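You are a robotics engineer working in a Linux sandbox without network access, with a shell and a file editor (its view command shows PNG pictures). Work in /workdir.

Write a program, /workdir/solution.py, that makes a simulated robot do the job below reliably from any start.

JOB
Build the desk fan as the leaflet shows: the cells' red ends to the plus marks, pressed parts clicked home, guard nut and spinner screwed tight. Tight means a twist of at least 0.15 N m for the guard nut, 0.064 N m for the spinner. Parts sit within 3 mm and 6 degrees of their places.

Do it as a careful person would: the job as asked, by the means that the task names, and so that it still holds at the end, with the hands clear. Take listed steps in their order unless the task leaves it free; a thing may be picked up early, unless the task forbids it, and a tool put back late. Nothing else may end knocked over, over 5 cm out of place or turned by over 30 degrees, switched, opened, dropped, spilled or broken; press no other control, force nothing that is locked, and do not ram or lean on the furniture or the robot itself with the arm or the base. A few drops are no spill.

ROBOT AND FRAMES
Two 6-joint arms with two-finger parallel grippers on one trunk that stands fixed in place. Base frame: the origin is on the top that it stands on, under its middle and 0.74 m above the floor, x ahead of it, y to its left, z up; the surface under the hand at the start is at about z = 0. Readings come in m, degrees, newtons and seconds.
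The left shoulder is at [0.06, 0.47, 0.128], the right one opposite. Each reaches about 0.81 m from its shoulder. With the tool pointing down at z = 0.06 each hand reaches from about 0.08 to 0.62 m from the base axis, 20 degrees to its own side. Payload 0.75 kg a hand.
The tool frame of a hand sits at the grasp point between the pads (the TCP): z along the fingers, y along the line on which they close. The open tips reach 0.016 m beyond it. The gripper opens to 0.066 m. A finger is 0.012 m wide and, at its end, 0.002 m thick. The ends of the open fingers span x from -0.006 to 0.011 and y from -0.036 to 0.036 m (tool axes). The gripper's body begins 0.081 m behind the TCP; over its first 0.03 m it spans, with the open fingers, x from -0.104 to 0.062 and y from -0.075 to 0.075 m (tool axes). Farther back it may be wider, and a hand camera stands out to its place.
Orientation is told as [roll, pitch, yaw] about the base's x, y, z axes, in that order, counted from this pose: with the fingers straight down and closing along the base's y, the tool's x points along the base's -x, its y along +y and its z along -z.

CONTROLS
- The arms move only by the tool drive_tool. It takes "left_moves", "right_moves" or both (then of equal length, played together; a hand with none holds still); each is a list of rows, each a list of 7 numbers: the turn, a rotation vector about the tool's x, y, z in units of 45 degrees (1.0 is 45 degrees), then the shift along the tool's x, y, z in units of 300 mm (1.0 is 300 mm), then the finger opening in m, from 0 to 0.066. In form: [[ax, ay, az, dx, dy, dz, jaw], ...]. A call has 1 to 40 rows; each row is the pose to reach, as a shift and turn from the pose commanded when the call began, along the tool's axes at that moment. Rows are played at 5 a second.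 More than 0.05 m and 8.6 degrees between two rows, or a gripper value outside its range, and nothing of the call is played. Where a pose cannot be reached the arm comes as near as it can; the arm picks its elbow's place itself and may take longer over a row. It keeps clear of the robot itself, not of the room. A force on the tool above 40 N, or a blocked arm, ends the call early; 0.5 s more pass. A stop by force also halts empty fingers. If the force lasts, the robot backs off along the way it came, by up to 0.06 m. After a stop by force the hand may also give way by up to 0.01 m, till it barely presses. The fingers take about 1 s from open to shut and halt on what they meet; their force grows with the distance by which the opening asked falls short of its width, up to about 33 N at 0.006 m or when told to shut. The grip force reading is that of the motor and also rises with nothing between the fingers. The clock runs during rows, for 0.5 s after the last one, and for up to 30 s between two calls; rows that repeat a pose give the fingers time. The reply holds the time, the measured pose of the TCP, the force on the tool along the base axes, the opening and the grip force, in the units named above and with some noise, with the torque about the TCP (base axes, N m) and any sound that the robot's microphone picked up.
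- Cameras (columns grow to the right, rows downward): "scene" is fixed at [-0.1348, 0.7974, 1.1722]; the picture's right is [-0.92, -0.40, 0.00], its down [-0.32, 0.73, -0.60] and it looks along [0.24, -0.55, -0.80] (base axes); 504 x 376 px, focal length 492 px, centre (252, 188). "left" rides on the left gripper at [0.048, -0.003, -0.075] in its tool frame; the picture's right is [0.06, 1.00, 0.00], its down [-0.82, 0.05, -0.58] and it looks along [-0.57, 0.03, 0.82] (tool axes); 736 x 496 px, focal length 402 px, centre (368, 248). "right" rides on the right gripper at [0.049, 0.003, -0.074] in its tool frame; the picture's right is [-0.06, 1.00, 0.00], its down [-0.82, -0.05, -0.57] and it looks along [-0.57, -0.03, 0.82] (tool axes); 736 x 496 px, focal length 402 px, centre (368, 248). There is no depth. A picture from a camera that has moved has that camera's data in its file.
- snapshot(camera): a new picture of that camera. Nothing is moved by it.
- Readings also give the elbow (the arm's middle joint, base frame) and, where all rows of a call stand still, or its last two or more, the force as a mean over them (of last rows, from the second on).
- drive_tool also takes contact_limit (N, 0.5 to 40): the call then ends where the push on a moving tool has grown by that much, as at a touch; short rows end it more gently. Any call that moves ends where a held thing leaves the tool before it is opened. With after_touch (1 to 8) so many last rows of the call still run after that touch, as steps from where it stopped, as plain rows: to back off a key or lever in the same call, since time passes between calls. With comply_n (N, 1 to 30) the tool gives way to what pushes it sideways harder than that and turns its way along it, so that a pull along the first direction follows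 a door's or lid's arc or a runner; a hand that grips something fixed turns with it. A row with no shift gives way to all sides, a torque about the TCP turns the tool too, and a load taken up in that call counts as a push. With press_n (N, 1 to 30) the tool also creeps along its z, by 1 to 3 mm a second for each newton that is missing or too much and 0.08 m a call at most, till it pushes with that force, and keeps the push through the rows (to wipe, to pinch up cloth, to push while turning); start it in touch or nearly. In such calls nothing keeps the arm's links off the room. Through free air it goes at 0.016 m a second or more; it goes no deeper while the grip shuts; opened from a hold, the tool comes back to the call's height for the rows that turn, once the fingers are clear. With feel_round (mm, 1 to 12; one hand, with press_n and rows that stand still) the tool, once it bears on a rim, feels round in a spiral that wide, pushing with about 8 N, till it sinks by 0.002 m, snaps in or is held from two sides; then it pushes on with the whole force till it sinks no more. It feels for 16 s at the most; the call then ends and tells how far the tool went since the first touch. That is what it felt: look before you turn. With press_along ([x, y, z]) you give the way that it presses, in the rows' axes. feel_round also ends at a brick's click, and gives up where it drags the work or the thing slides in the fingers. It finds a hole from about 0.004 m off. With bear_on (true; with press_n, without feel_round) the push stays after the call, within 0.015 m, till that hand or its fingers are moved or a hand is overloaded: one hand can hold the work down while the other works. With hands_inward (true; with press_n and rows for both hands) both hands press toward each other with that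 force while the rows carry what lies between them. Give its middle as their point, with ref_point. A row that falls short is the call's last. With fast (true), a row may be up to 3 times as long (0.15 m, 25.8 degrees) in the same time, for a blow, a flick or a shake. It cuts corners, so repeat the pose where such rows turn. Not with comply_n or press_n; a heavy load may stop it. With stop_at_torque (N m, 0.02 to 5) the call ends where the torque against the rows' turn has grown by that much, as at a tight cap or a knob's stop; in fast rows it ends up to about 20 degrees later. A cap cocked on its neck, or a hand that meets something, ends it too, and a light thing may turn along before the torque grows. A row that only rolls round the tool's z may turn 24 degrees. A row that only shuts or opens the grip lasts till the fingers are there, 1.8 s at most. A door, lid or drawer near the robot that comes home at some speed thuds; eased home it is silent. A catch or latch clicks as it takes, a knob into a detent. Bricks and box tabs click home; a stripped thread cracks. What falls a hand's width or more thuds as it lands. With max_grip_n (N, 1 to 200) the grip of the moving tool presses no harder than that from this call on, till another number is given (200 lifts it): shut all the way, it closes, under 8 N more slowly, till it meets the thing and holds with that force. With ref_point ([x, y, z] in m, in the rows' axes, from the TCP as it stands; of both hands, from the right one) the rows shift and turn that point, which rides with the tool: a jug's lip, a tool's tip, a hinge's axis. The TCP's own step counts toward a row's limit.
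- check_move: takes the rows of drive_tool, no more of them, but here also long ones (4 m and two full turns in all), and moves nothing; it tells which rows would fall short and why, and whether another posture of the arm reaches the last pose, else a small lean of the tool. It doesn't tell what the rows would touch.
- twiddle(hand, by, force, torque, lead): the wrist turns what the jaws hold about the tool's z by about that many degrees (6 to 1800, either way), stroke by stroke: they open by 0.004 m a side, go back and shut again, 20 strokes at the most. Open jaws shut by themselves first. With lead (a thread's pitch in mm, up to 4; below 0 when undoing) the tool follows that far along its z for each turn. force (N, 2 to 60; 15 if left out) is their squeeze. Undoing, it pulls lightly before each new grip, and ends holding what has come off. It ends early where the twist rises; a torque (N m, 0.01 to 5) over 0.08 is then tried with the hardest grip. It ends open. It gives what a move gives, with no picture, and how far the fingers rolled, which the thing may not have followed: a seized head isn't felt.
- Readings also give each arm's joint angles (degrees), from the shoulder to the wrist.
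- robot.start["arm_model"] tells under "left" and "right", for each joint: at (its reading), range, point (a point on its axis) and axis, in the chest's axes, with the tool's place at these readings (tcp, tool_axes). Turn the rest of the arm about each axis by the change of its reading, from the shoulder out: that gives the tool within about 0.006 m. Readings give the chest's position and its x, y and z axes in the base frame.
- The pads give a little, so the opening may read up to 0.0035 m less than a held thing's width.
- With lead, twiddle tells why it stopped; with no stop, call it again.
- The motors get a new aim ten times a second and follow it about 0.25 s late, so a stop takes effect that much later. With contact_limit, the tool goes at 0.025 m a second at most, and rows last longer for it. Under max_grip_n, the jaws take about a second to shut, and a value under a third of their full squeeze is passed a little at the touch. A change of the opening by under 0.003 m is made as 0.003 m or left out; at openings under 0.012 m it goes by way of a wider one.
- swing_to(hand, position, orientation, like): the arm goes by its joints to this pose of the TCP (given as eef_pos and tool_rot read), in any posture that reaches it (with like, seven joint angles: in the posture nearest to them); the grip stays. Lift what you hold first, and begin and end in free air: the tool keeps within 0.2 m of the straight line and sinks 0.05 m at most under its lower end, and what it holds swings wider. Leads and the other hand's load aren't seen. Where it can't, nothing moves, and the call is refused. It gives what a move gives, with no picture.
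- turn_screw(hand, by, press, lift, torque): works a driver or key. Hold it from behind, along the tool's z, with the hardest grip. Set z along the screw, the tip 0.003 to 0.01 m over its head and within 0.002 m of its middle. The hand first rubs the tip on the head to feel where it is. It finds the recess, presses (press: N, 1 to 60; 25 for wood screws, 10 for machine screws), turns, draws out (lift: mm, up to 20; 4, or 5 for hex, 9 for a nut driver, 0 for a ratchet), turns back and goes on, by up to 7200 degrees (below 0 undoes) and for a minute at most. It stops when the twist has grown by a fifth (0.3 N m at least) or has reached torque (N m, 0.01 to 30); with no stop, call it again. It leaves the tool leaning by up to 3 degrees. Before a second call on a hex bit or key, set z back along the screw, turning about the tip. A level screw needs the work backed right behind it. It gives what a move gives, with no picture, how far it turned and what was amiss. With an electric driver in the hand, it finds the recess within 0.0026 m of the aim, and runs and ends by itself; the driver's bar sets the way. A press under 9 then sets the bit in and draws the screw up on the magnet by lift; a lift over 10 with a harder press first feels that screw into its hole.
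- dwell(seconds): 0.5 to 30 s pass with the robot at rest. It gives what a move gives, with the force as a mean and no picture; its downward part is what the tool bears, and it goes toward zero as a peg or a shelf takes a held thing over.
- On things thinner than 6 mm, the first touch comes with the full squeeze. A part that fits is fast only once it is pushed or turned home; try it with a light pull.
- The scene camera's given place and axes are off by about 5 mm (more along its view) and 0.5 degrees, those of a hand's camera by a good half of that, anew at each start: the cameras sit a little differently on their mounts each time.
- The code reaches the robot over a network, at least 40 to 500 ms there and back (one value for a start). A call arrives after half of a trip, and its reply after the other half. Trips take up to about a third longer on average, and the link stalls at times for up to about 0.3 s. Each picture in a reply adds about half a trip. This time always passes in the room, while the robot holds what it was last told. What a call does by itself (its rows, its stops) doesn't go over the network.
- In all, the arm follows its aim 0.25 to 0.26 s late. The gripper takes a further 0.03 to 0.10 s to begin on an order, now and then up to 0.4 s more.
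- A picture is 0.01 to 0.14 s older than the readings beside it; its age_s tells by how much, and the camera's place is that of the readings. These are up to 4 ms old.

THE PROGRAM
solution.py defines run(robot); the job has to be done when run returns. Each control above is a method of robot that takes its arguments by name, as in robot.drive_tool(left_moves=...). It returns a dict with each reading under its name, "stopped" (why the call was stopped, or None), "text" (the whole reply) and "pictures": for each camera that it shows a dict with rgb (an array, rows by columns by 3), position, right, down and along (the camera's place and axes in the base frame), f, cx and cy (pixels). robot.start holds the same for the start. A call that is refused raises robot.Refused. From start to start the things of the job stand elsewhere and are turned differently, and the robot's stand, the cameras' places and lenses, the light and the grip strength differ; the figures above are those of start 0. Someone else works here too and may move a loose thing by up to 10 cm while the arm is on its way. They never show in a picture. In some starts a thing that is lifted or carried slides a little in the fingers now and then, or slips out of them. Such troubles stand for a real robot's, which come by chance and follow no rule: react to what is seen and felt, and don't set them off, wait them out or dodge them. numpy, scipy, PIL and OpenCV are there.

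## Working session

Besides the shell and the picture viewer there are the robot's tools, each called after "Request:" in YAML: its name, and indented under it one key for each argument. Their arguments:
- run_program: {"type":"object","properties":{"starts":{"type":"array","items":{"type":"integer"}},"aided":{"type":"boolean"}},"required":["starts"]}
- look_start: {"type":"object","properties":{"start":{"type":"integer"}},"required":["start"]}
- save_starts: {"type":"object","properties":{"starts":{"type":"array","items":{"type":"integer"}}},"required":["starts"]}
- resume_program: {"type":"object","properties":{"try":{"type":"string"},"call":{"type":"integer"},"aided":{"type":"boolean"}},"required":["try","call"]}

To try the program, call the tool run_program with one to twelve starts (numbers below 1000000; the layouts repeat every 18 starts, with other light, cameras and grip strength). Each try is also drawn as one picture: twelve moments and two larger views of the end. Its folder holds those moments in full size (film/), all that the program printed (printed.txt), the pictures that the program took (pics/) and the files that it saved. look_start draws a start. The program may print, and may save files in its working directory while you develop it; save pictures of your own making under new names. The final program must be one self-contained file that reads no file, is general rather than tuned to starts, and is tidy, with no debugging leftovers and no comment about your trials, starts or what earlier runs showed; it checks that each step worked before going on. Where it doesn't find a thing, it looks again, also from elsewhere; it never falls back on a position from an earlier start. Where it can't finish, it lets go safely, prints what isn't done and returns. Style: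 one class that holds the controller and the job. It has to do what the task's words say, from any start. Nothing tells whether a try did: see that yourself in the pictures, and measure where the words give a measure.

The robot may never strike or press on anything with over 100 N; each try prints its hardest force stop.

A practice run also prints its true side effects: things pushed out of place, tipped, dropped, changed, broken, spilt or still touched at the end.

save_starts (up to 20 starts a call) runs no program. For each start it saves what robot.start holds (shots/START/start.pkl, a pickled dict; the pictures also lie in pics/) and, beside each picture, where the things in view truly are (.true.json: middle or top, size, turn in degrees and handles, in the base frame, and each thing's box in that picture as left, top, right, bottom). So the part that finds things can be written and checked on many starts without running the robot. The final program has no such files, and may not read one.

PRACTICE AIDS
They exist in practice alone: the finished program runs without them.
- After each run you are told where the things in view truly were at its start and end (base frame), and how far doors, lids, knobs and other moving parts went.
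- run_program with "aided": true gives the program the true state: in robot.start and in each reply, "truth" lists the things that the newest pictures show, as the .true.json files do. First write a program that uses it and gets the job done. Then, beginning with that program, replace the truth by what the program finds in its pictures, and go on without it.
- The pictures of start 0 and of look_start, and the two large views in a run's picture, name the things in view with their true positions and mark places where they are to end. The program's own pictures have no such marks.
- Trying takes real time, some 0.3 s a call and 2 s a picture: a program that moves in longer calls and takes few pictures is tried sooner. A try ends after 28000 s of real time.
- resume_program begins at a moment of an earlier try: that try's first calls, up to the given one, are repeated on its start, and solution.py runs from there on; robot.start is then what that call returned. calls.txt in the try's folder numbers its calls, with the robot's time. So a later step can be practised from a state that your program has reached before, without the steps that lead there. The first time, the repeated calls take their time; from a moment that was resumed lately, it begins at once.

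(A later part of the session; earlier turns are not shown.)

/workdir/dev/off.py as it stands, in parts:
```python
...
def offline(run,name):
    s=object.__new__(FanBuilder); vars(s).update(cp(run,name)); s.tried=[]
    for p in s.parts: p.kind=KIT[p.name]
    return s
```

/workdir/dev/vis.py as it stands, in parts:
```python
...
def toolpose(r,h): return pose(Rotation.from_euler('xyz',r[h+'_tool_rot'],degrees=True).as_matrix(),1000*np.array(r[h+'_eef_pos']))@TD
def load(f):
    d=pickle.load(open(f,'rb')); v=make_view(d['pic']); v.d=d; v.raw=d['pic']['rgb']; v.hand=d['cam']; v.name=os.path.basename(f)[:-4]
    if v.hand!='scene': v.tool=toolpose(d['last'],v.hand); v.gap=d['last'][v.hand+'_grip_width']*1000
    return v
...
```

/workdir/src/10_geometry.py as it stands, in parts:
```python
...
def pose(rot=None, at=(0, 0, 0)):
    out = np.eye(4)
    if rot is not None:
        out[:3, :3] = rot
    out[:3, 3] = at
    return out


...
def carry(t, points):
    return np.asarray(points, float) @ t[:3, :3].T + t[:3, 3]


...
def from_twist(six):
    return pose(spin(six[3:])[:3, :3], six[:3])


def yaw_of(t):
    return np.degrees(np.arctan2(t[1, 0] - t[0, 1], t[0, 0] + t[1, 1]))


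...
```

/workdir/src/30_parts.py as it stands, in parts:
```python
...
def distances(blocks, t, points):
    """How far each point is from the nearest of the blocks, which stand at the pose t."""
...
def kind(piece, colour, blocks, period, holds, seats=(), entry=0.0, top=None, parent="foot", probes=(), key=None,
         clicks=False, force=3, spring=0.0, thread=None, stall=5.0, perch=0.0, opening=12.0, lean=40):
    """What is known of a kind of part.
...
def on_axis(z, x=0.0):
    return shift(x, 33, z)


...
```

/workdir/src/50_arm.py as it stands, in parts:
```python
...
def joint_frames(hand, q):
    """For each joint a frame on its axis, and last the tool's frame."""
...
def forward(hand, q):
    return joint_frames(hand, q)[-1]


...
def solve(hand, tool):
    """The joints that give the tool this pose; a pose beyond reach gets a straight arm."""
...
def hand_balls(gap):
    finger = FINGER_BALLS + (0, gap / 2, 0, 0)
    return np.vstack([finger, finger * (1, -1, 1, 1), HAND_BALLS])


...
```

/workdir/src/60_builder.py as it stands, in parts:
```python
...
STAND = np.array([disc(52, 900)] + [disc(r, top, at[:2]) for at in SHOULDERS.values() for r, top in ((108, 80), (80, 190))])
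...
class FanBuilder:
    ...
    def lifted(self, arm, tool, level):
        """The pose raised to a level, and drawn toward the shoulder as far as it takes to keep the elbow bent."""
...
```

```bash
cd /workdir; cat src/45_search.py | cut -c1-170; cat dev/off.py dev/ed.py dev/build.sh
```

```text
# ---------------------------------------------------------------- searching

WORK_AREA = np.array([(-50, -522), (690, 522)])


def classes_of(view):
    """Each pixel's colour class. What is neither mat nor coloured counts as pale."""
    if view.classes is None:
        scores = colour_scores(view.image)
        scores[..., [ANY, DARK]], scores[..., PALE] = 0, 0.45
        view.classes = scores.argmax(2).astype(np.uint8)
        mat = (view.classes == MAT) & (view.mask == 0)
        view.level = np.median(view.image[..., 1][mat]) if mat.any() else 100.0
    return view.classes


def pixels_in_view(view, points):
    """The rows and columns of the points, and which of them the view shows."""
    columns, rows = np.round(project(view, points)).astype(int).T
    height, width = view.mask.shape
    shown = (rows >= 0) & (rows < height) & (columns >= 0) & (columns < width)
    shown &= (points - view.pose[:3, 3]) @ view.pose[:3, 2] > 15
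    at = np.where(shown, rows, 0), np.where(shown, columns, 0)
    return at, shown & (view.mask[at] == 0)


def cover(view, things, margin=3):
    """The pixels that the things may hide."""
    mask = np.zeros(view.mask.shape, np.uint8)
    for thing in things:
        for bound in thing.kind.blocks:
            rim = rim_points([bound])
            points = carry(thing.pose, np.vstack([rim, rim + UP * bound[5]]))
            points = points[(points - view.pose[:3, 3]) @ view.pose[:3, 2] > 15]
            if len(points) > 2:
                corners = np.round(np.clip(project(view, points), -5000, 5000)).astype(np.int32)
                cv2.fillConvexPoly(mask, cv2.convexHull(corners), 1)
    return cv2.dilate(mask, np.ones((2 * margin + 1, 2 * margin + 1)))


def seeds(view, colour, known):
    """The middles of the patches of a colour that nothing known explains: (pixel, radius), the widest first."""
    classes = classes_of(view)
    patches = classes == colour
    if colour == PALE:
        _, holes, stats, _ = cv2.connectedComponentsWithStats(np.uint8(~patches & (view.mask == 0)), connectivity=4)
        patches = patches | (stats[holes, cv2.CC_STAT_AREA] < 900 * (view.focal / view.pose[2, 3]) ** 2)
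    patches = np.uint8(patches & (view.mask == 0) & (cover(view, known) == 0))
    depth = cv2.distanceTransform(np.pad(patches, 1), cv2.DIST_L2, 5)[1:-1, 1:-1]
    rows, columns = np.nonzero((depth > 3) & (depth == cv2.dilate(depth, np.ones((7, 7)))))
    found = []
    for k in np.argsort(-depth[rows, columns]):
        pixel = np.array([columns[k], rows[k]])
        if all(norm(pixel - other) > 1.2 * radius + 3 for other, radius in found):
            found.append((pixel, depth[rows[k], columns[k]]))
    return found


def mat_round(view, point, radius):
    """The share of a circle round the point on which the mat shows."""
    at, shown = pixels_in_view(view, point + rim_points(np.array([disc(radius, 0)]), radius / 6))
    return ((classes_of(view)[at] == MAT) & shown).sum() / max(shown.sum(), 8)


def shows_probes(view, sort, t):
    """Whether the telling places of a part at this pose have their colours."""
    for point, colour in sort.probes:
        at, shown = pixels_in_view(view, carry(t, point + rim_points(np.array([disc(2, 0)]), 2)))
        seen, bright = classes_of(view)[at], view.image[at].max(1) / view.level
        right = {DARK: (seen == PALE) & (bright < 1.25), PALE: (seen == PALE) & (bright > 1.0)}.get(colour, seen == colour)
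        if shown.all() and right.mean() < 0.25:
            return False
    return True


def free_standing(view, samples):
    """The share of the contour that has the mat, or something as dark, right beside it."""
    beside = (samples.pixels + 4 * samples.normals)[samples.contour]
    columns, rows = np.clip(np.round(beside).astype(int), 0, np.array(view.mask.shape[::-1]) - 1).T
    return np.mean((classes_of(view)[rows, columns] == MAT) | (view.image[rows, columns].max(1) < view.level))


def slide(view, item, others, reach):
    """Shifts a body over the mat, by so many pixels at most, to where it matches the picture best."""
    middle = carry(item.pose, item.shape.middle)
    pixels, worth = best_shift(view, item, others, reach)
    item.pose = shift(*cast(view, project(view, middle) + pixels, middle[2]) - middle) @ item.pose
    return worth


def settle(view, sort, item, others):
    """Fits a part that stands on the mat. Its pose comes back as the camera's reading has it."""
    level = item.pose[2, 3]
    ties = [tie(None, item, upright(item.pose, level), (40, 40, 0.3, 0.1, 0.1, 30 if sort.period else 0.1)),
            tie(None, view, view.read, view.sigmas)]
    found = fit([(view, item)], ties, others, (10, 6, 3) if view.sigmas[3:].max() < 1 else (16, 12, 8, 5, 3))[0]
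    found.kind, found.pose = sort, upright(view.read @ inverse(view.pose) @ item.pose, level)
    found.good = (found.count > 25 and found.share > 0.5 and found.outline > 0.7
                  and shows_probes(view, sort, item.pose))
    found.score = found.good * (found.share + found.outline - 1.1)
    found.sighting = sighting(found.samples) if found.good and found.share > 0.6 and found.count > 60 else None
    view.pose = view.read.copy()
    return found


def keyed(view, sort, t):
    """The pose of a part, turned about its axis to where the view shows its key."""
    view.pose, view.free, tries = view.read.copy(), False, [(0.55, 0.0)]
    for turn in range(-20, 21, 4) if sort.key else ():
        item = body(sort.key, t @ rot_z(turn))
        found = fit([(view, item)], [tie(None, item, item.pose, (0.4, 0.4, 0.4, 0.2, 0.2, 3))])[0]
        tries.append((found.share * (found.count > 60), yaw_of(inverse(t) @ item.pose)))
    view.free = True
    return t @ rot_z(max(tries)[1])


def try_kind(view, sort, point, scale, others):
    """The best fit of a kind of part near a point, or None. The view has `scale` pixels to a mm there."""
    starts = []
    for yaw in np.arange(0, sort.period or 1, 15):
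        item = body(sort.shape, shift(*point[:2]) @ rot_z(yaw))
        starts.append((slide(view, item, others, scale * (8 + sort.radius - 0.8 * sort.core)), item))
    starts.sort(key=lambda start: -start[0])
    least = max(0.3 if sort.period else 0.65, 0.7 * starts[0][0])
    fits = [settle(view, sort, item, others) for worth, item in starts[:4 if sort.period == 360 else 2] if worth > least]
    fits = [f for f in fits if f.good and shown_share(view, f) > 0.6 and free_standing(view, f.samples) > 0.4]
    return max(fits, key=lambda found: found.score, default=None)


def shown_share(view, thing):
    return pixels_in_view(view, carry(thing.pose, thing.kind.shape.edges[::5, :3]))[1].mean()


def mat_beside(view, t):
    """How much mat shows along the two sides of a cell: none if it lies in its cradle."""
    at, shown = pixels_in_view(view, carry(t, [(x, y, 4) for x in (-15, -5, 5, 15) for y in (-14, 14)]))
    return ((classes_of(view)[at] == MAT) & shown).sum() / max(shown.sum(), 1)


def hunt(view, names, known):
    """The parts of the named kinds that the view shows, beside those that are known."""
    finds = []
    for colour in {PALE if KIT[name].colour == DARK else KIT[name].colour for name in names}:
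        for pixel, radius in seeds(view, colour, known):
            others = [body(thing.kind.shape, thing.pose, free=False, grow=1.5) for thing in known + finds]
            if finds and cover(view, finds)[pixel[1], pixel[0]]:
                continue
            fits = []
            for name in names:
                sort = KIT[name]
                point = cast(view, pixel, min(sort.blocks[0, 5] / 2, 20))
                scale = view.focal / carry(inverse(view.pose), point)[2]
                if ((PALE if sort.colour == DARK else sort.colour) == colour and scale > 0.6
                        and 0.55 * sort.core - 1 < radius / scale < 1.4 * sort.core + 3
                        and (WORK_AREA[0] < point[:2]).all() and (point[:2] < WORK_AREA[1]).all()
                        and mat_round(view, point, 1.1 * sort.radius + 6) > 0.4):
                    fits.append(try_kind(view, sort, point, scale, others))
            if any(fits):
                finds.append(max(filter(None, fits), key=lambda found: found.score))
    return finds


# ---------------------------------------------------------------- the mat
# A grid notes where bare mat has been seen, and where something that is not a part has covered it.

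CELL = 3.0
GRID = np.stack(np.meshgrid(np.arange(0, 720, CELL), np.arange(-561, 561, CELL), 0.0, indexing="ij"), -1)[:, :, 0]


def read_mat(view, known):
    """The cells that the view shows bare, and those that it shows covered by something unknown."""
    at, shown = pixels_in_view(view, GRID.reshape(-1, 3))
    shown &= np.linalg.norm(GRID.reshape(-1, 3) - view.pose[:3, 3], axis=1) < 650
    shown &= cover(view, known, 5)[at] == 0
    mat = classes_of(view)[at] == MAT
    return (shown & mat).reshape(GRID.shape[:2]), (shown & ~mat).reshape(GRID.shape[:2])


def wedge(front, right, left):
    """The planes round the leaflet's stand, whose face leans back from its front edge."""
    return np.array([[-0.81, 0, 0.59, 0.81 * front], [0, 1, 0, -left], [0, -1, 0, right], [0, 0, 1, -270]])


def find_leaflet(covered):
    """The front, right and left bounds of the one large thing at the far side, or None."""
    middle = (GRID[..., 0] > 330) & (GRID[..., 0] < 680) & (np.abs(GRID[..., 1]) < 420)
    whole = cv2.morphologyEx(np.uint8(covered & middle), cv2.MORPH_CLOSE, np.ones((15, 15)))
    cells = GRID[cv2.morphologyEx(whole, cv2.MORPH_OPEN, np.ones((21, 21))) > 0]
    if len(cells) < 1500:
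        return None
    cells = cells[cells[:, 0] < cells[:, 0].min() + 60]
    return cells[:, 0].min(), cells[:, 1].min(), cells[:, 1].max()


def find_fixtures(covered):
    """The low things on the mat that are no parts."""
    count, labels, stats, _ = cv2.connectedComponentsWithStats(cv2.morphologyEx(np.uint8(covered), cv2.MORPH_OPEN, np.ones((5, 5))))
    fixtures = []
    for label in range(1, count):
        middle, size, angle = cv2.minAreaRect(GRID[labels == label][:, :2].astype(np.float32))
        if max(size) < 130:
            bounds = np.array([block(*(np.array(size) + CELL) / 2, 12)])
            sort = SimpleNamespace(blocks=bounds, rim=rim_points(bounds))
            fixtures.append(SimpleNamespace(kind=sort, pose=shift(*middle) @ rot_z(angle)))
    return fixtures


from nv import *
for _f in sorted(glob.glob('/workdir/src/[67]*.py')): pass
exec(compile(open('/workdir/src/60_builder.py').read()+open('/workdir/src/70_job.py').read(),'job','exec'))
def offline(run,name):
    s=object.__new__(FanBuilder); vars(s).update(cp(run,name)); s.tried=[]
    for p in s.parts: p.kind=KIT[p.name]
    return s
def sub(path, old, new, count=1):
    path='/workdir/'+{'A':'src/50_arm.py','B':'src/60_builder.py','J':'src/70_job.py','P':'src/30_parts.py','D':'dev/devkit.py','G':'src/10_geometry.py','V':'src/40_vision.py','S':'src/45_search.py'}.get(path,path)
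    s=open(path).read()
    assert old in s, (path, old)
    s=s.replace(old,new) if count==0 else s.replace(old,new,count)
    open(path,'w').write(s)
#!/bin/bash
# usage: build.sh            -> final program
#        build.sh dev [RUN/cp_name]  -> logging build (resuming from a checkpoint if given)
cd /workdir
if [ -n "$1" ]; then (cat src/[1-7]*.py dev/devkit.py; echo "RESUME = '$2'"; [ -n "$3" ] && cat dev/$3) > solution.py; else cat src/[1-8]*.py > solution.py; fi
python -m py_compile solution.py && wc -l solution.py
```

```bash
cd /workdir; cat dev/devkit.py | head -120; cat dev/nv.py | head -40; grep -n "=====" runs/034_start358/dev.txt | cut -c1-100 | tail -14
```

```text
# ---- dev only
import pickle, time, sys, os, traceback
np.set_printoptions(suppress=True, linewidth=200, precision=1)
cv2.setNumThreads(1)
TRUE = {'weighted foot':'foot','long cell':'cell','battery lid':'lid','speed knob':'knob','yoke':'yoke','motor pod':'pod','back guard':'back guard','guard nut':'nut','three-blade propeller':'propeller','spinner':'spinner','front guard':'front guard','rim clip':'clip','centre cap':'cap'}
OUT = open('dev.txt', 'a')
def tp(t): return shift(t['centre'][0]*1000, t['centre'][1]*1000, 0) @ rot_z(t['yaw'])
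class Spy:
    def __init__(s, robot): s._r = robot; s.start = robot.start; s.Refused = robot.Refused; s.n = 0; s.shot = None; s.log = []
    def __getattr__(s, name):
        def f(**kw):
            s.n += 1
            try: r = getattr(s._r, name)(**kw)
            except s.Refused as e: print('   #%d %s REFUSED %s' % (s.n, name, str(e)[:200]), file=OUT, flush=True); raise
            if name == 'snapshot': s.shot = r
            else: s.log.append((s.n, name, kw, {k: v for k, v in r.items() if k not in ('pictures', 'truth', 'text')}))
            extra = {k: v for k, v in r.items() if v and not (k.startswith(('left_', 'right_', 'chest', 'stopped in')) or 'joints allow' in k or k in ('text', 'clock', 'pictures', 'truth', 'stops so far'))}
            if extra and name != 'snapshot' or 'heard' in extra: print('   #%d %s %s' % (s.n, name, str(extra)[:260]), file=OUT, flush=True)
            return r
        return f
class Dev(FanBuilder):
    met = 0
    def __init__(s, robot, resume=None):
        s.shots = 0; s.tag = ''; s.t0 = time.time(); s.detail = False
        if resume: s.robot = Spy(robot); s.restore('/workdir/runs/%s.pkl' % resume); s.call('dwell', seconds=0.5); s.robot.n = s.calls + 1
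        else: super().__init__(Spy(robot))
    def look(s, arm):
        v = super().look(arm); s.shots += 1; v.name = '%03d_%s_%s' % (s.shots, arm.name[0], s.tag); v.truth = s.robot.shot.get('truth')
        p = s.robot.shot['pictures'][arm.name]; v.raw = p['rgb']
        pickle.dump(dict(pic=p, arm={k: x for k, x in vars(arm).items() if k != 'part'}, held=arm.part and arm.part.name, joints=v.joints, gap=v.gap, truth=v.truth, n=s.robot.n,
                         parts=[(q.name, 'fitted' if any(q is f for f in s.fan) else 'loose', q.pose, q.seat, q.rise) for q in s.parts], fan=[q.name for q in s.fan], tools={a.name: s.tool(a) for a in s.arms}), open(v.name + '.pkl', 'wb'))
        return v
    def say(s, *a): print('[%d t%.0f r%.0f p%d]' % (s.robot.n, s.reply['clock'], time.time() - s.t0, s.shots), *[round(float(x), 2) if isinstance(x, float) else x for x in a], file=OUT, flush=True)
    def checkpoint(s, name):
        s.calls = s.robot.n; kinds = [p.kind for p in s.parts]
        for p in s.parts: p.kind = None
        pickle.dump({k: v for k, v in vars(s).items() if k not in ('robot', 'reply', 't0')}, open('cp_%s.pkl' % name, 'wb'))
        for p, k in zip(s.parts, kinds): p.kind = k
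        s.say('=====', name)
    def restore(s, path):
        vars(s).update(pickle.load(open(path, 'rb')))
        for p in s.parts: p.kind = KIT[p.name]
        for a in s.arms: a.balance = getattr(a, 'balance', np.ones(3))
    def persist(s, label, method, *a):
        s.tag = ''.join(map(str, a)).replace(' ', '') or method; s.checkpoint(s.tag); ok = super().persist(label, method, *a); s.truths(); return ok
    def recover(s): s.say('RECOVER after', s.why); return super().recover()
    def true_pose(s, part):
        c = [t for t in (s.robot.shot or {}).get('truth') or [] if TRUE.get(t['name']) == part.name]
        return min(c, key=lambda t: norm((tp(t) - part.pose)[:2, 3])) if c else None
    def truths(s):
        T = (s.robot.shot or {}).get('truth') or []; f = [t for t in T if t['name'] == 'weighted foot']
        if f and s.fan:
            F = inverse(tp(f[0])); s.say('  truth foot', f[0]['centre'][:2], f[0]['yaw'], [(TRUE[t['name']], *carry(F, 1000 * np.array(t['centre'])).round().astype(int).tolist(), round(wrap(t['yaw'] - f[0]['yaw']))) for t in T if TRUE.get(t['name']) in [p.name for p in s.fan[-2:]] and t is not f[0] and norm(carry(F, 1000 * np.array(t['centre']))[:2]) < 100])
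    def survey(s):
        super().survey(); s.say('walls', [int(w[0, 3]) for w in s.walls], 'fixtures', [np.r_[f.pose[:2, 3], 2 * f.kind.blocks[0, 2:4]].astype(int).tolist() for f in s.fixtures])
    def choose_site(s):
        t = super().choose_site(); s.say('site', (t @ on_axis(0))[:2, 3], yaw_of(t), [p.name for p in s.parts if p.name != 'foot' and s.hinders(p, t)]); return t
    def recalibrate(s, views=()):
        super().recalibrate(views)
        if not views: s.say('calib', *[a.offsets for a in s.arms], max(x.misfit for x in s.sightings))
    def take_stock(s, views, names):
        n = len(s.parts); super().take_stock(views, names)
        if s.site is not None: s.say('stock', names, [(p.name, p.pose[:3, 3].round()) for p in s.parts[n:]])
    def choose(s, part, goals):
        p = super().choose(part, goals)
        s.say('choose', part.name, part.pose[:3, 3], *(['NONE'] if p is None else [p.arm.name, 'lean %.0f gap %.0f score %.1f' % (180 - tilt_of(p.grasp), p.gap, p.score), 'q', solve(p.arm.name, part.pose @ p.grasp).round()]), *['met', s.met] * bool(s.met)); s.met = 0; return p
    def sight(s, view, thing, reach=0):
        f = super().sight(view, thing, reach)
        if s.site is not None and hasattr(thing, 'name'): s.say('  sight', thing.name, '%.2f %.2f %d' % (f.share, f.outline, f.count), '' if f.good else 'BAD', twist_of(inverse(thing.pose) @ f.pose)[[0, 1, 5]])
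        return f
    def measure_grip(s, view, again=True):
        g = view.arm.grip; f = super().measure_grip(view, again)
        s.say('  held %.2f %d' % (f.share, f.count), twist_of(inverse(TIPS) @ view.arm.grip @ inverse(g) @ TIPS), 'gap', view.gap); return f
    def sight_fan(s, view, doubtful=None):
        global fit
        old = s.fan[0].pose; keep = fit; got = []
        def spy(*a, **k): got.append(keep(*a, **k)); return got[-1]
        fit = spy
        try: r = super().sight_fan(view, doubtful)
        finally: fit = keep
        names = [p.name for p in s.fan] + ['?']
        s.say('  fan', '' if r else 'NOMATCH', ' '.join('%s %.2f/%d' % (n[:5], f.share, f.count) for n, f in zip(names, got[0]) if f.count > 15), twist_of(inverse(old) @ s.fan[0].pose)[[0, 1, 2, 5]],
              *(['miss', doubtful.name, twist_of(inverse(raised(s.place_of(doubtful), doubtful.rise)) @ doubtful.pose), 'rise', float(doubtful.rise)] if doubtful is not None else []))
        return r
    def offs(s, arm):
        if arm.part and arm.part.seat is not None:
            return (s.tool(arm) @ arm.grip - s.place_of(arm.part))[:3, 3]
    def sink(s, arm, goal, **k):
        n = s.robot.n; super().sink(arm, goal, **k)
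        if s.robot.n - n > 9: s.say('  sink', s.robot.n - n, (s.tool(arm) - goal)[:3, 3])
    def creep(s, arm, goal, free=True):
        r = super().creep(arm, goal, free)
        if not free and s.offs(arm) is not None: s.trail = getattr(s, 'trail', []) + ['%.1f(%.1f)' % (s.offs(arm)[2], norm(s.offs(arm)[:2]))]
        return r
    def push(s, arm, force, over=None):
        r = super().push(arm, force, over)
        if over is not None:
            s.say('  push', arm.name[0], force, s.offs(arm) if s.offs(arm) is not None else (s.tool(arm) - over)[:3, 3], 'F', np.round(s.reply[arm.name + '_ft_force']), ' '.join(getattr(s, 'trail', []))); s.trail = []
        return r
    def twist(s, arm):
        m = super().twist(arm); key = s.robot.n
        if getattr(s, 'twisted', None) != key: s.twisted = key; s.twists = getattr(s, 'twists', []) + ['%.0f:%.2f' % (s.read_joints(arm)[5], m)]
        return m
    def stroke(s, arm, part, friction):
        z = s.tool(arm)[:3, 3]; r = super().stroke(arm, part, friction); s.say('  stroke', r, float(friction), ' '.join(s.twists), s.tool(arm)[:3, 3] - z); s.twists = []; return r
    def press(s, part): s.say('press', part.name, s.clicks_due()); super().press(part); s.say('pressed', s.clicks_due())
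    def pinch(s, part): s.say('pinch', s.clicks_due()); s.detail = True; super().pinch(part); s.detail = False; s.say('pinched', s.clicks_due())
    def trim(s, arm, goal, movers=(0, 4), free=True):
        m = s.miss(arm, goal); super().trim(arm, goal, movers, free)
        if s.detail: s.say('  trim', m, s.miss(arm, goal), 'q', s.joints(arm).round(), 'sag', arm.sag)
        if not free: s.trail = getattr(s, 'trail', []) + ['t(%.1f)' % norm(s.miss(arm, goal)[:2])]
    def set_jaw(s, arm, width):
        t = s.tool(arm); super().set_jaw(arm, width)
        if s.detail: s.say('  jaw', float(s.gap(arm)), 'moved', (s.tool(arm) - t)[:3, 3], 'F', np.round(s.reply[arm.name + '_ft_force']), s.reply[arm.name + '_finger_force'])
    def meets_itself(s, arm, tool, gap):
        r = super().meets_itself(arm, tool, gap)
        if r: s.met = getattr(s, 'met', 0) + 1
        return r
_init = Setback.__init__
def _note(e, *a): _init(e, *a); Dev.why = a[0]; print('   SETBACK', a[0], file=OUT, flush=True)
from pfit import *
TRUE = {'weighted foot':'foot','long cell':'cell','battery lid':'lid','speed knob':'knob','yoke':'yoke','motor pod':'pod','back guard':'back guard','guard nut':'nut','three-blade propeller':'propeller','spinner':'spinner','front guard':'front guard','rim clip':'clip','centre cap':'cap'}
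def nload(f, arms=None):
    d=pickle.load(open(f,'rb')); v=make_view(d['pic']); v.d=d; v.raw=d['pic']['rgb']; v.name=os.path.basename(f)[:-4]
    v.arm=arms[d['arm']['name']] if arms else SimpleNamespace(**d['arm']); v.joints=d['joints']; v.gap=d['gap']; return reorient(v)
def reorient(v):
    a=v.arm; v.tool,v.read=forward(a.name,v.joints+a.offsets[:6]),camera_of(a,v.joints); v.pose=v.read.copy(); v.mask=finger_mask(v,v.tool,v.gap); v.sigmas=2*SIGHT_SIGMAS
    return v
def files(run,pat='*'): return sorted(glob.glob(f'/workdir/runs/{run}*/[0-9][0-9][0-9]_{pat}.pkl'))
def nearest(v,name):
    return min([p for p in v.d['parts'] if p[0]==name],key=lambda p:norm(project(v,p[2][:3,3])-(368,170)))[2]
_bal={}
def bload(f, arms=None):
    """with white balance from the run's first picture of that hand"""
    v=nload(f,arms); key=(os.path.dirname(f),v.arm.name)
    if key not in _bal:
        if 'balance' in v.d['arm']: _bal[key]=v.d['arm']['balance']
        else: w=nload(sorted(glob.glob(key[0]+'/[0-9][0-9][0-9]_%s_*.pkl'%v.arm.name[0]))[0]); _bal[key]=white_balance(w,w.tool,w.gap)
    v.image=make_view(v.d['pic'],_bal[key]).image; return v
def L(run,n,arms=None): return bload(glob.glob(f'/workdir/runs/{run}/{n:03d}_*.pkl')[0],arms)
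class U(pickle.Unpickler):
    def find_class(s,m,n):
        try: return super().find_class(m,n)
        except Exception: return SimpleNamespace
def cp(run,name): return U(open(f'/workdir/runs/{run}/cp_{name}.pkl','rb')).load()
1:[0 t0 r0 p0] ===== survey
3:[28 t62 r208 p12] ===== place_foot
33:[123 t284 r371 p35] ===== cell0
58:[190 t392 r447 p48] ===== cell1
113:[344 t618 r608 p72] ===== lid0
127:[384 t684 r651 p78] ===== knob0
142:[423 t741 r692 p84] ===== yoke0
159:[471 t813 r741 p90] ===== pod0
175:[507 t866 r778 p96] ===== backguard0
189:[548 t931 r828 p102] ===== nut0
221:[724 t1313 r1256 p118] ===== propeller0
235:[770 t1387 r1317 p125] ===== spinner0
269:[956 t1786 r1655 p142] ===== frontguard0
282:[990 t1842 r1696 p149] ===== clip0
```

```bash
cd /workdir; sed -n '282,330p' runs/034_start358/dev.txt | cut -c1-220; cat dev/t66.py
```

```text
[990 t1842 r1696 p149] ===== clip0
[990 t1842 r1696 p149] choose clip [ 234.4 -213.3    0. ] right lean 0 gap 35 score 14.0 q [ 56.   6. 126.   0.  49.  -4.]
[992 t1848 r1702 p150]   sight clip 0.77 1.00 103  [ 0.6  0.2 -0. ]
[994 t1851 r1704 p151]   sight clip 0.89 1.00 128  [-0.1 -0.2 -0. ]
[1004 t1865 r1709 p151]   sink 10 [-0.1 -0.4  1. ]
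[1008 t1869 r1713 p152]   held 0.81 68 [ 0.7 -0.  -0.2  0.   0.1  0. ] gap 13.8
[1010 t1874 r1717 p153]   fan  foot 0.93/308 knob 0.80/181 back  0.70/350 front 0.77/350 [-0.3 -0.4  0.4 -0.1]
[1012 t1878 r1720 p154]   held 0.78 67 [-0.1 -0.   0.   0.   0.   0. ] gap 13.8
[1012 t1878 r1720 p154]   fan  foot 0.96/346 lid 0.53/117 knob 0.84/180 back  0.66/234 prope 0.28/25 front 0.70/350 [-0.3  0.  -1.   0. ]
[1017 t1884 r1725 p155]   held 0.76 67 [-0. -0.  0.  0. -0. -0.] gap 13.8
[1017 t1884 r1725 p155]   fan  foot 0.97/338 lid 0.41/105 knob 0.88/180 back  0.60/191 prope 0.45/31 spinn 0.88/16 front 0.74/350 [ 0.4  0.4 -0.1 -0. ]
[1027 t1898 r1734 p155]   sink 10 [ 0.1  0.  -0.4]
[1036 t1912 r1749 p155]   push r 3 [-0.   0.3  0.6] F [ 1. 10. 15.] 6.6(1.1) t(0.6) 6.3(1.0) t(0.8) 3.8(0.2) 1.9(0.8) t(0.2) 1.2(0.1)
[1040 t1917 r1754 p156]   fan  foot 0.97/305 lid 0.47/214 knob 0.84/155 yoke 0.47/97 back  0.65/232 prope 0.33/39 spinn 0.88/24 front 0.73/350 clip 0.80/127 [-0.2 -0.1  0.1  0. ] miss clip [-0.1  0.1 -1.3  0.2 -0.1 -0. ]
[1040 t1917 r1754 p156] pinch 1
   #1041 drive_tool {'heard': 'thud'}
[1043 t1929 r1764 p157]   fan NOMATCH foot 0.05/256 lid 0.07/275 pod 0.07/96 back  0.36/276 nut 0.63/52 spinn 0.97/63 front 0.41/314 clip 0.00/79 [0. 0. 0. 0.]
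[1047 t1945 r1771 p158]   fan NOMATCH foot 0.17/325 lid 0.23/350 knob 0.00/115 yoke 0.22/142 pod 0.00/37 back  0.18/207 prope 0.00/77 spinn 0.46/56 front 0.21/350 [0. 0. 0. 0.]
[1047 t1945 r1771 p158]   fan NOMATCH foot 0.26/291 lid 0.15/350 knob 0.05/154 yoke 0.15/136 pod 0.11/28 back  0.20/203 prope 0.00/76 spinn 0.31/65 front 0.17/350 [0. 0. 0. 0.]
[1049 t1950 r1774 p159]   fan NOMATCH foot 0.53/235 lid 0.32/329 yoke 0.14/116 back  0.18/228 prope 0.03/65 spinn 0.44/34 front 0.22/350 clip 0.00/124 [0. 0. 0. 0.]
[1049 t1950 r1775 p159]   fan NOMATCH foot 0.53/236 lid 0.32/328 yoke 0.12/112 back  0.18/229 prope 0.03/65 spinn 0.46/35 front 0.25/350 clip 0.00/127 [0. 0. 0. 0.]
[1051 t1955 r1778 p160]   fan  foot 0.83/246 lid 0.95/185 knob 0.00/91 yoke 0.16/300 back  0.95/239 prope 0.08/60 spinn 0.50/28 front 0.46/350 [ 0.9 -0.1  0.4 -0. ]
   SETBACK the fan had moved
[1051 t1955 r1778 p160] RECOVER after the fan had moved
[1052 t1957 r1778 p160]   jaw 65.8 moved [-0.1 -0.   0.2] F [ 0. -2. -2.] 0.1
[1053 t1958 r1779 p160] pinch 1
[1057 t1974 r1786 p161]   fan  foot 0.96/245 knob 0.84/160 yoke 0.70/279 pod 0.80/142 back  0.91/270 spinn 0.59/46 front 0.56/253 clip 0.00/78 [ 0.2  0.8  0.  -0.4]
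[1059 t1978 r1788 p161]   trim [-1.4  1.7 -1.3] [ 0.4  0.4 -0.7] q [ 112.   19.  133.  -93.   88. -118.] sag [-0.1 -0.1  0.2 -0.2  0.1 -0. ]
[1060 t1979 r1788 p161]   trim [ 0.4  0.4 -0.7] [ 0.3 -0.3 -0.6] q [ 112.   19.  133.  -93.   88. -118.] sag [-0.1 -0.1  0.2 -0.4  0.1  0.1]
[1061 t1981 r1789 p161]   trim [ 0.3 -0.3 -0.6] [-0.5  0.5 -0.1] q [ 112.   19.  133.  -93.   89. -118.] sag [-0.1 -0.1  0.2 -0.3  0.1  0. ]
[1062 t1981 r1790 p162]   fan  foot 0.93/183 knob 0.85/162 yoke 0.65/282 pod 0.74/133 back  0.77/261 nut 0.74/39 spinn 0.71/65 front 0.48/286 clip 0.00/79 [ 0.2 -0.2  0.2  0.1]
[1064 t1985 r1792 p162]   jaw 16.9 moved [ 0.2 -0.1 -0.4] F [2. 0. 0.] 31.1
[1066 t1988 r1795 p162]   jaw 45.8 moved [-0.1 -0.2 -0.1] F [ 0. -0. -0.] 0.1
[1067 t1990 r1796 p162] pinched 1
[1067 t1990 r1796 p162] press front guard 1
[1070 t2000 r1801 p163]   fan NOMATCH lid 0.22/170 back  0.69/295 front 0.29/350 [0. 0. 0. 0.]
[1072 t2006 r1804 p164]   fan  foot 0.97/305 lid 0.93/267 knob 0.92/173 yoke 0.78/232 pod 0.84/86 back  0.87/193 prope 0.05/75 spinn 0.78/115 front 0.40/350 clip 0.00/114 [0.4 1.  0.3 0.2]
   SETBACK the fan had moved
[1072 t2006 r1804 p164] RECOVER after the fan had moved
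[1074 t2010 r1806 p164] pinch 1
[1076 t2018 r1810 p165]   fan  foot 0.96/236 knob 0.85/160 yoke 0.73/273 pod 0.82/138 back  0.89/254 spinn 0.60/42 front 0.62/243 clip 0.00/78 [ 0.7  1.  -0.8 -0.3]
[1078 t2022 r1812 p165]   trim [-0.5  1.5  0.5] [-0.   0.   1.8] q [ 113.   18.  133.  -93.   89. -118.] sag [-0.1 -0.2  0.2 -0.2  0.1  0.2]
[1079 t2024 r1812 p165]   trim [-0.   0.   1.8] [ 0.2 -0.2  0. ] q [ 113.   18.  133.  -92.   88. -118.] sag [-0.1 -0.2  0.2 -0.2  0.2  0.2]
[1080 t2024 r1813 p166]   fan  foot 0.95/196 knob 0.85/162 yoke 0.70/281 pod 0.73/137 back  0.91/252 nut 0.69/35 spinn 0.71/58 front 0.54/241 clip 0.00/79 [-0.  -0.3  0.6  0.1]
[1082 t2028 r1815 p166]   trim [0.  0.9 0.9] [-0.3  0.4  0.6] q [ 109.   18.  133.  -96.   86. -118.] sag [-0.1 -0.1  0.2 -0.1  0.2  0. ]
[1083 t2029 r1815 p166]   trim [-0.3  0.4  0.6] [ 1.4 -0.8 -0. ] q [ 108.   18.  133.  -96.   86. -118.] sag [ 0.  -0.1  0.2 -0.2  0.2  0. ]
[1084 t2031 r1816 p166]   trim [ 1.4 -0.8 -0. ] [-0.6 -0.1  0.3] q [ 109.   18.  133.  -96.   86. -118.] sag [-0.  -0.1  0.2 -0.3  0.2  0.1]
[1085 t2032 r1817 p166]   jaw 16.9 moved [-0.3  0.5 -1. ] F [1. 1. 0.] 31.1
[1087 t2035 r1820 p166]   jaw 46.0 moved [-0.3  0.2  0. ] F [-2.  4. -4.] 0.0
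from off import *
log=pickle.load(open(f'/workdir/runs/{sys.argv[1]}/log.pkl','rb')); h=sys.argv[2]; a,b=int(sys.argv[3]),int(sys.argv[4])
prev=None
for n,name,kw,r in log:
    if a<=n<=b and h+'_eef_pos' in r:
        t=toolpose(r,h); q=solve(h,t); rows=np.array(kw.get(h+'_moves',[[0]*7]))
        print(n,name[:5],len(rows),'rows z',(rows[:5,5]*300).round(0),'p',t[:3,3].round(0),'q',q.round(1),'F',r[h+'_ft_force'],str(r['stopped'])[11:17] if r['stopped'] else '')
```

```bash
cd /workdir/dev; cat > t86.py <<'EOF'
from off import *
run=sys.argv[1]; n0=int(sys.argv[2]); h=sys.argv[3]
log=pickle.load(open(f'/workdir/runs/{run}/log.pkl','rb'))
s=offline(run,'clip0'); arm=[a for a in s.arms if a.name==h][0]
prev=None
print('foot',s.fan[0].pose[:3,3], yaw_of(s.fan[0].pose), 'axis', (s.fan[0].pose@on_axis(0))[:3,3], 'offs', arm.offsets[:6])
for n,name,kw,r in log:
    if n in (n0,n0+1):
        t0=toolpose(prev,h); rows=np.array(kw[h+'_moves']); print(n,len(rows), 'end', solve(h,toolpose(r,h)).round(), r['stopped'])
        for row in rows:
            t=t0@from_twist(np.r_[row[3:6]*300,row[:3]*45]); q=solve(h,t)+arm.offsets[:6]; fr=joint_frames(h,q); t=fr[-1]
            balls=hand_balls(46); pts=carry(t,balls[:,:3])
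            d=np.min([distances(p.kind.blocks,p.pose,pts) for p in s.fan],axis=0)-balls[:,3]
            print(q.round(), 'tcp',t[:3,3].round(), 'wrist',fr[4][:3,3].round(),'elbow',fr[2][:3,3].round(),'room %.0f'%d.min(), balls[d.argmin()])
    if h+'_eef_pos' in r: prev=r
EOF
OMP_NUM_THREADS=1 python t86.py 034_start358 1041 right | cut -c1-200
```

```text
foot [189.26  21.14   0.26] 179.44733083567237 axis [188.95 -11.86   0.28] offs [ 0.55  0.3  -0.44 -1.85  1.48 -1.99]
1041 40 end [ 105.   -2.  145. -129.   61. -113.] None
[84. 20. 69. -2. 90. 62.] tcp [117. -14. 197.] wrist [111. -16. 397.] elbow [  77. -315.  391.] room 27 [ -1.  -24.   16.    1.2]
[84. 19. 71. -4. 90. 59.] tcp [122. -19. 193.] wrist [107. -18. 392.] elbow [  76. -316.  392.] room 24 [  7.  -24.   16.    1.2]
[85. 18. 73. -8. 89. 53.] tcp [130. -25. 188.] wrist [102. -21. 385.] elbow [  74. -319.  394.] room 16 [-1.  24.  16.   1.2]
[ 85.  18.  75. -12.  88.  48.] tcp [138. -31. 183.] wrist [ 97. -24. 379.] elbow [  72. -322.  396.] room 9 [ 7.  24.  16.   1.2]
[ 86.  17.  78. -16.  87.  43.] tcp [145. -38. 180.] wrist [ 91. -27. 372.] elbow [  70. -325.  397.] room 4 [ 7.  24.  16.   1.2]
[ 87.  16.  80. -20.  87.  38.] tcp [153. -43. 178.] wrist [ 86. -31. 366.] elbow [  69. -328.  399.] room 0 [ 7.  24.  16.   1.2]
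[ 87.  16.  82. -23.  86.  33.] tcp [160. -49. 176.] wrist [ 81. -34. 359.] elbow [  67. -331.  400.] room -3 [ 7.  24.  16.   1.2]
[ 88.  15.  84. -27.  85.  28.] tcp [166. -53. 175.] wrist [ 77. -38. 353.] elbow [  65. -334.  402.] room -5 [ 7.  24.  16.   1.2]
[ 88.  15.  86. -31.  84.  23.] tcp [173. -58. 175.] wrist [ 72. -42. 347.] elbow [  64. -337.  403.] room -6 [ 7.  24.  16.   1.2]
[ 89.  14.  88. -34.  84.  18.] tcp [179. -62. 175.] wrist [ 68. -47. 340.] elbow [  62. -340.  405.] room -6 [ 7.  24.  16.   1.2]
[ 90.  13.  90. -38.  83.  13.] tcp [184. -65. 176.] wrist [ 63. -51. 334.] elbow [  61. -343.  406.] room -5 [-1.  24.  16.   1.2]
[ 90.  13.  92. -41.  82.   8.] tcp [189. -68. 177.] wrist [ 59. -56. 328.] elbow [  60. -346.  407.] room -5 [-1.  24.  16.   1.2]
[ 91.  12.  95. -45.  81.   3.] tcp [194. -71. 179.] wrist [ 55. -61. 322.] elbow [  58. -348.  409.] room -3 [-1.  24.  16.   1.2]
[ 91.  12.  97. -48.  81.  -1.] tcp [198. -73. 181.] wrist [ 51. -66. 316.] elbow [  57. -351.  410.] room 0 [-1.  24.  16.   1.2]
[ 92.  11.  99. -51.  80.  -6.] tcp [201. -75. 183.] wrist [ 47. -72. 311.] elbow [  56. -354.  411.] room 5 [-2.5 26.   9.   2.5]
[ 92.  10. 101. -55.  79. -11.] tcp [204. -76. 186.] wrist [ 43. -77. 305.] elbow [  55. -357.  412.] room 10 [-2.5 26.   9.   2.5]
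[ 93.  10. 102. -58.  78. -15.] tcp [206. -76. 188.] wrist [ 40. -83. 299.] elbow [  54. -360.  413.] room 15 [-2.5 26.   9.   2.5]
[ 94.   9. 104. -61.  78. -20.] tcp [207. -77. 191.] wrist [ 36. -89. 293.] elbow [  53. -363.  414.] room 19 [-4.  28.5 -1.   4.5]
[ 94.   9. 106. -65.  77. -25.] tcp [208. -77. 194.] wrist [ 33. -95. 288.] elbow [  53. -366.  415.] room 24 [-4.  28.5 -1.   4.5]
[ 95.   8. 108. -68.  76. -29.] tcp [209. -76. 197.] wrist [  30. -101.  282.] elbow [  52. -369.  416.] room 28 [-4.  28.5 -1.   4.5]
[ 95.   8. 110. -71.  76. -34.] tcp [208. -76. 199.] wrist [  27. -107.  277.] elbow [  51. -371.  417.] room 33 [-4.  28.5 -1.   4.5]
[ 96.   7. 112. -75.  75. -38.] tcp [207. -75. 202.] wrist [  24. -114.  272.] elbow [  50. -374.  418.] room 37 [-4.  28.5 -1.   4.5]
[ 96.   7. 114. -78.  74. -42.] tcp [205. -74. 204.] wrist [  21. -120.  266.] elbow [  50. -377.  419.] room 41 [-4.  28.5 -1.   4.5]
[ 97.   6. 116. -81.  73. -47.] tcp [203. -72. 206.] wrist [  19. -127.  261.] elbow [  49. -380.  420.] room 42 [ -7.  -32.  -14.    6.5]
[ 97.   5. 118. -84.  73. -51.] tcp [200. -71. 208.] wrist [  16. -134.  256.] elbow [  49. -383.  421.] room 41 [ -7.  -32.  -14.    6.5]
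[ 98.   5. 120. -88.  72. -56.] tcp [196. -70. 210.] wrist [  14. -141.  251.] elbow [  48. -386.  422.] room 39 [ -4.  -28.5  -1.    4.5]
[ 98.   4. 122. -91.  71. -60.] tcp [192. -68. 211.] wrist [  12. -148.  246.] elbow [  48. -389.  423.] room 38 [ -4.  -28.5  -1.    4.5]
[ 99.   4. 123. -94.  71. -65.] tcp [186. -67. 212.] wrist [  10. -156.  241.] elbow [  48. -391.  423.] room 37 [ -4.  -28.5  -1.    4.5]
[100.   3. 125. -97.  70. -69.] tcp [181. -65. 212.] wrist [   8. -163.  237.] elbow [  47. -394.  424.] room 33 [-10.  -36.  -31.    9.5]
[ 100.    3.  127. -100.   69.  -73.] tcp [175. -64. 212.] wrist [   7. -171.  232.] elbow [  47. -397.  425.] room 30 [-10.  -36.  -31.    9.5]
[ 101.    2.  129. -103.   69.  -78.] tcp [168. -63. 212.] wrist [   5. -179.  227.] elbow [  47. -400.  425.] room 28 [-10.  -36.  -31.    9.5]
[ 101.    2.  131. -107.   68.  -82.] tcp [160. -62. 211.] wrist [   4. -186.  223.] elbow [  47. -403.  426.] room 27 [-10.  -36.  -31.    9.5]
[ 102.    1.  133. -110.   67.  -86.] tcp [152. -62. 210.] wrist [   3. -194.  218.] elbow [  47. -406.  427.] room 26 [ -7.  -32.  -14.    6.5]
[ 102.    1.  135. -113.   67.  -91.] tcp [144. -62. 208.] wrist [   2. -202.  214.] elbow [  47. -409.  427.] room 25 [ -7.  -32.  -14.    6.5]
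[ 103.    0.  137. -116.   66.  -95.] tcp [135. -62. 206.] wrist [   1. -211.  210.] elbow [  47. -411.  428.] room 25 [ -4.  -28.5  -1.    4.5]
[ 103.   -0.  138. -119.   65.  -99.] tcp [126. -63. 203.] wrist [   0. -219.  206.] elbow [  47. -414.  428.] room 25 [ -2.5 -26.    9.    2.5]
[ 104.   -1.  140. -123.   64. -104.] tcp [116. -65. 200.] wrist [  -0. -227.  202.] elbow [  47. -417.  429.] room 25 [ -1.  -24.   16.    1.2]
[ 104.   -1.  142. -126.   64. -108.] tcp [106. -67. 196.] wrist [  -0. -236.  198.] elbow [  47. -420.  429.] room 28 [ -1.  -24.   16.    1.2]
[ 105.   -2.  144. -129.   63. -112.] tcp [ 96. -69. 191.] wrist [  -0. -244.  194.] elbow [  47. -423.  430.] room 33 [ -1.  -24.   16.    1.2]
[ 105.   -2.  145. -131.   63. -115.] tcp [ 89. -71. 188.] wrist [  -0. -250.  191.] elbow [  48. -425.  430.] room 38 [ -1.  -24.   16.    1.2]
1042 5 end [ 105.   11.  147. -135.   72. -103.] None
[ 105.   -2.  145. -132.   63. -116.] tcp [ 88. -71. 187.] wrist [   0. -250.  190.] elbow [  47. -424.  430.] room 38 [ -1.  -24.   16.    1.2]
[ 105.    6.  147. -135.   69. -109.] tcp [ 88. -71. 146.] wrist [  -1. -250.  152.] elbow [  35. -380.  419.] room 36 [  7.  -24.   16.    1.2]
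[ 105.   13.  147. -136.   74. -104.] tcp [ 88. -71. 117.] wrist [  -1. -251.  123.] elbow [  26. -347.  406.] room 36 [ 7.  24.  16.   1.2]
[ 105.   13.  147. -136.   74. -104.] tcp [ 88. -71. 117.] wrist [  -1. -251.  123.] elbow [  26. -347.  406.] room 36 [ 7.  24.  16.   1.2]
[ 105.   13.  147. -136.   74. -104.] tcp [ 87. -69. 125.] wrist [  -1. -249.  127.] elbow [  27. -351.  408.] room 35 [  7.  -24.   16.    1.2]
```

```bash
cd /workdir/dev; cat > t87.py <<'EOF'
from off import *
run=sys.argv[1]; n0=int(sys.argv[2]); h=sys.argv[3]
log=pickle.load(open(f'/workdir/runs/{run}/log.pkl','rb'))
s=offline(run,'clip0'); arm=[a for a in s.arms if a.name==h][0]
R={n:r for n,name,kw,r in log}
start=forward(h,solve(h,toolpose(R[n0-2],h))+arm.offsets[:6]); goal=forward(h,solve(h,toolpose(R[n0+1],h))+arm.offsets[:6])
for level in (0, 70, 100, 130, 160, 190, 220, 250, 280):
    ends = [s.lifted(arm, end, level) for end in (start, goal)]
    over = np.linspace(*[solve(arm.name, end) for end in ends], 16)
    a=[];b=[]
    for q in over:
        t=forward(h,q); balls=hand_balls(66); pts=carry(t,balls[:,:3])
        a.append((np.min([distances(p.kind.blocks,p.pose,pts) for p in s.fan],axis=0)-balls[:,3]).min())
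        b.append((distances(STAND,np.eye(4),pts)-balls[:,3]).min())
    print(level, over[0].round(), over[-1].round(), 'fan',min(a).round(), 'stand', np.round(b))
EOF
OMP_NUM_THREADS=1 python t87.py 034_start358 1041 right | cut -c1-250
```

```text
0 [83. 21. 68. -0. 91. 64.] [ 106.   12.  147. -137.   74. -105.] fan -21.0 stand [  1.   6.  -5. -16. -23. -27. -25. -18.  -5.  12.  24.  19.  25.  34.  38.  45.]
70 [83. 21. 68. -0. 91. 64.] [ 106.   12.  147. -137.   74. -105.] fan -21.0 stand [  1.   6.  -5. -16. -23. -27. -25. -18.  -5.  12.  24.  19.  25.  34.  38.  45.]
100 [83. 21. 68. -0. 91. 64.] [ 106.   12.  147. -137.   74. -105.] fan -21.0 stand [  1.   6.  -5. -16. -23. -27. -25. -18.  -5.  12.  24.  19.  25.  34.  38.  45.]
130 [83. 21. 68. -0. 91. 64.] [ 106.   12.  147. -137.   74. -105.] fan -21.0 stand [  1.   6.  -5. -16. -23. -27. -25. -17.  -5.  12.  24.  19.  25.  34.  38.  45.]
160 [83. 21. 68. -0. 91. 64.] [ 106.    4.  146. -135.   68. -110.] fan -17.0 stand [  1.   6.  -5. -14. -21. -23. -20. -11.   2.  18.  22.  18.  25.  33.  38.  45.]
190 [83. 21. 68. -0. 91. 64.] [ 106.   -2.  145. -132.   63. -117.] fan -16.0 stand [  1.   6.  -4. -13. -18. -18. -14.  -5.   2.  24.  20.  17.  25.  31.  38.  45.]
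220 [83. 22. 62. -0. 97. 64.] [ 106.   -8.  143. -129.   58. -123.] fan 16.0 stand [  1.   6.  -4. -13. -18. -18. -14.  -8.  -4.  17.  17.  13.  22.  29.  37.  45.]
250 [ 83.  23.  54.  -0. 103.  64.] [ 106.  -13.  140. -125.   53. -131.] fan 45.0 stand [  1.   6.  -4. -13. -18. -19. -15. -12. -10.  10.  14.  10.  19.  26.  35.  45.]
280 [ 83.  26.  44.  -0. 111.  64.] [ 106.  -17.  137. -120.   49. -139.] fan 78.0 stand [  1.   6.  -5. -13. -19. -21. -17. -15. -17.   2.  12.   7.  16.  24.  34.  45.]
```

```bash
cd /workdir/dev; cat t79.py; OMP_NUM_THREADS=1 python t79.py 2>&1 | cut -c1-260 | head -40; grep -H "slipped" ../runs/0[23]*/printed.txt | cut -c1-170
```

```text
from nv import *
import re
INV={v:k for k,v in TRUE.items()}
for f in sorted(glob.glob('/workdir/runs/0[23]*_start*/dev.txt')):
    lines=open(f).read().split('\n'); run=f.split('/')[3]
    for i,l in enumerate(lines):
        m=re.search(r'SETBACK the (.*) slipped',l)
        if m:
            p=[re.search(r' p(\d+)\]',x) for x in lines[:i]]; p=int([x for x in p if x][-1].group(1)); out=[]; ref=None
            for n in (p,p+1,p+2,p+3):
                g=glob.glob(f'/workdir/runs/{run}/{n:03d}_*.pkl')
                if not g: continue
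                d=pickle.load(open(g[0],'rb')); c=[t for t in d['truth'] or [] if t['name']==INV[m.group(1)]]
                if c:
                    tl=forward(d['arm']['name'],d['joints'])[:3,3]; c=min(c,key=lambda t:norm(1000*np.array(t['centre'][:2])-tl[:2]))
                    s='%s t%s'%((1000*np.array(c['centre'])).round().astype(int).tolist(),c.get('tilt'))
                    if not out or out[-1][1:]!=s: out.append(('H' if d['held'] else ' ')+s)
            print(run,m.group(1),*out)
024_start223 cell  [147, 71, 9] t0  [147, 71, 9] t1
024_start223 cell  [147, 71, 9] t1  [146, 70, 9] t0
024_start223 cell  [146, 70, 9] t0  [148, 70, 9] t7
028_start229 cap  [429, -312, 5] t0  [428, -313, 5] t0
028_start239 pod  [335, -258, 44] t0  [332, -260, 44] t0
028_start239 propeller H[326, 472, 48] t0  [391, 299, 10] t0
028_start241 cell  [248, 57, 25] t21  [248, 85, 20] t1
029_start253 cell H[247, 83, 56] t37  [336, 86, 19] t46
029_start269 yoke H[237, 6, 75] t1  [237, 1, 57] t11
032_start296 cell  [239, -7, 9] t0  [239, -8, 9] t24
032_start301 cell  [282, 425, 9] t0  [284, 427, 9] t4
034_start350 cell H[251, 77, 38] t3  [96, 349, 9] t0  [252, 77, 26] t76
034_start359 cell H[211, 14, 75] t3  [224, 33, 29] t136
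../runs/024_start223/printed.txt:Trouble with fitting the cell: the cell slipped out of the fingers.
../runs/024_start223/printed.txt:Trouble with fitting the cell: the cell slipped out of the fingers.
../runs/024_start223/printed.txt:Trouble with fitting the cell: the cell slipped out of the fingers.
../runs/028_start229/printed.txt:Trouble with fitting the cap: the cap slipped out of the fingers.
../runs/028_start239/printed.txt:Trouble with fitting the pod: the pod slipped out of the fingers.
../runs/028_start239/printed.txt:Trouble with fitting the propeller: the propeller slipped out of the fingers.
../runs/028_start241/printed.txt:Trouble with fitting the second cell: the cell slipped out of the fingers.
../runs/029_start253/printed.txt:Trouble with fitting the cell: the cell slipped out of the fingers.
../runs/029_start269/printed.txt:Trouble with fitting the yoke: the yoke slipped out of the fingers at its place.
../runs/032_start296/printed.txt:Trouble with placing the foot: the cell slipped out of the fingers.
../runs/032_start301/printed.txt:Trouble with fitting the second cell: the cell slipped out of the fingers.
../runs/034_start350/printed.txt:Trouble with fitting the cell: the cell slipped out of the fingers at its place.
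../runs/034_start359/printed.txt:Trouble with fitting the cell: the cell slipped out of the fingers.
```

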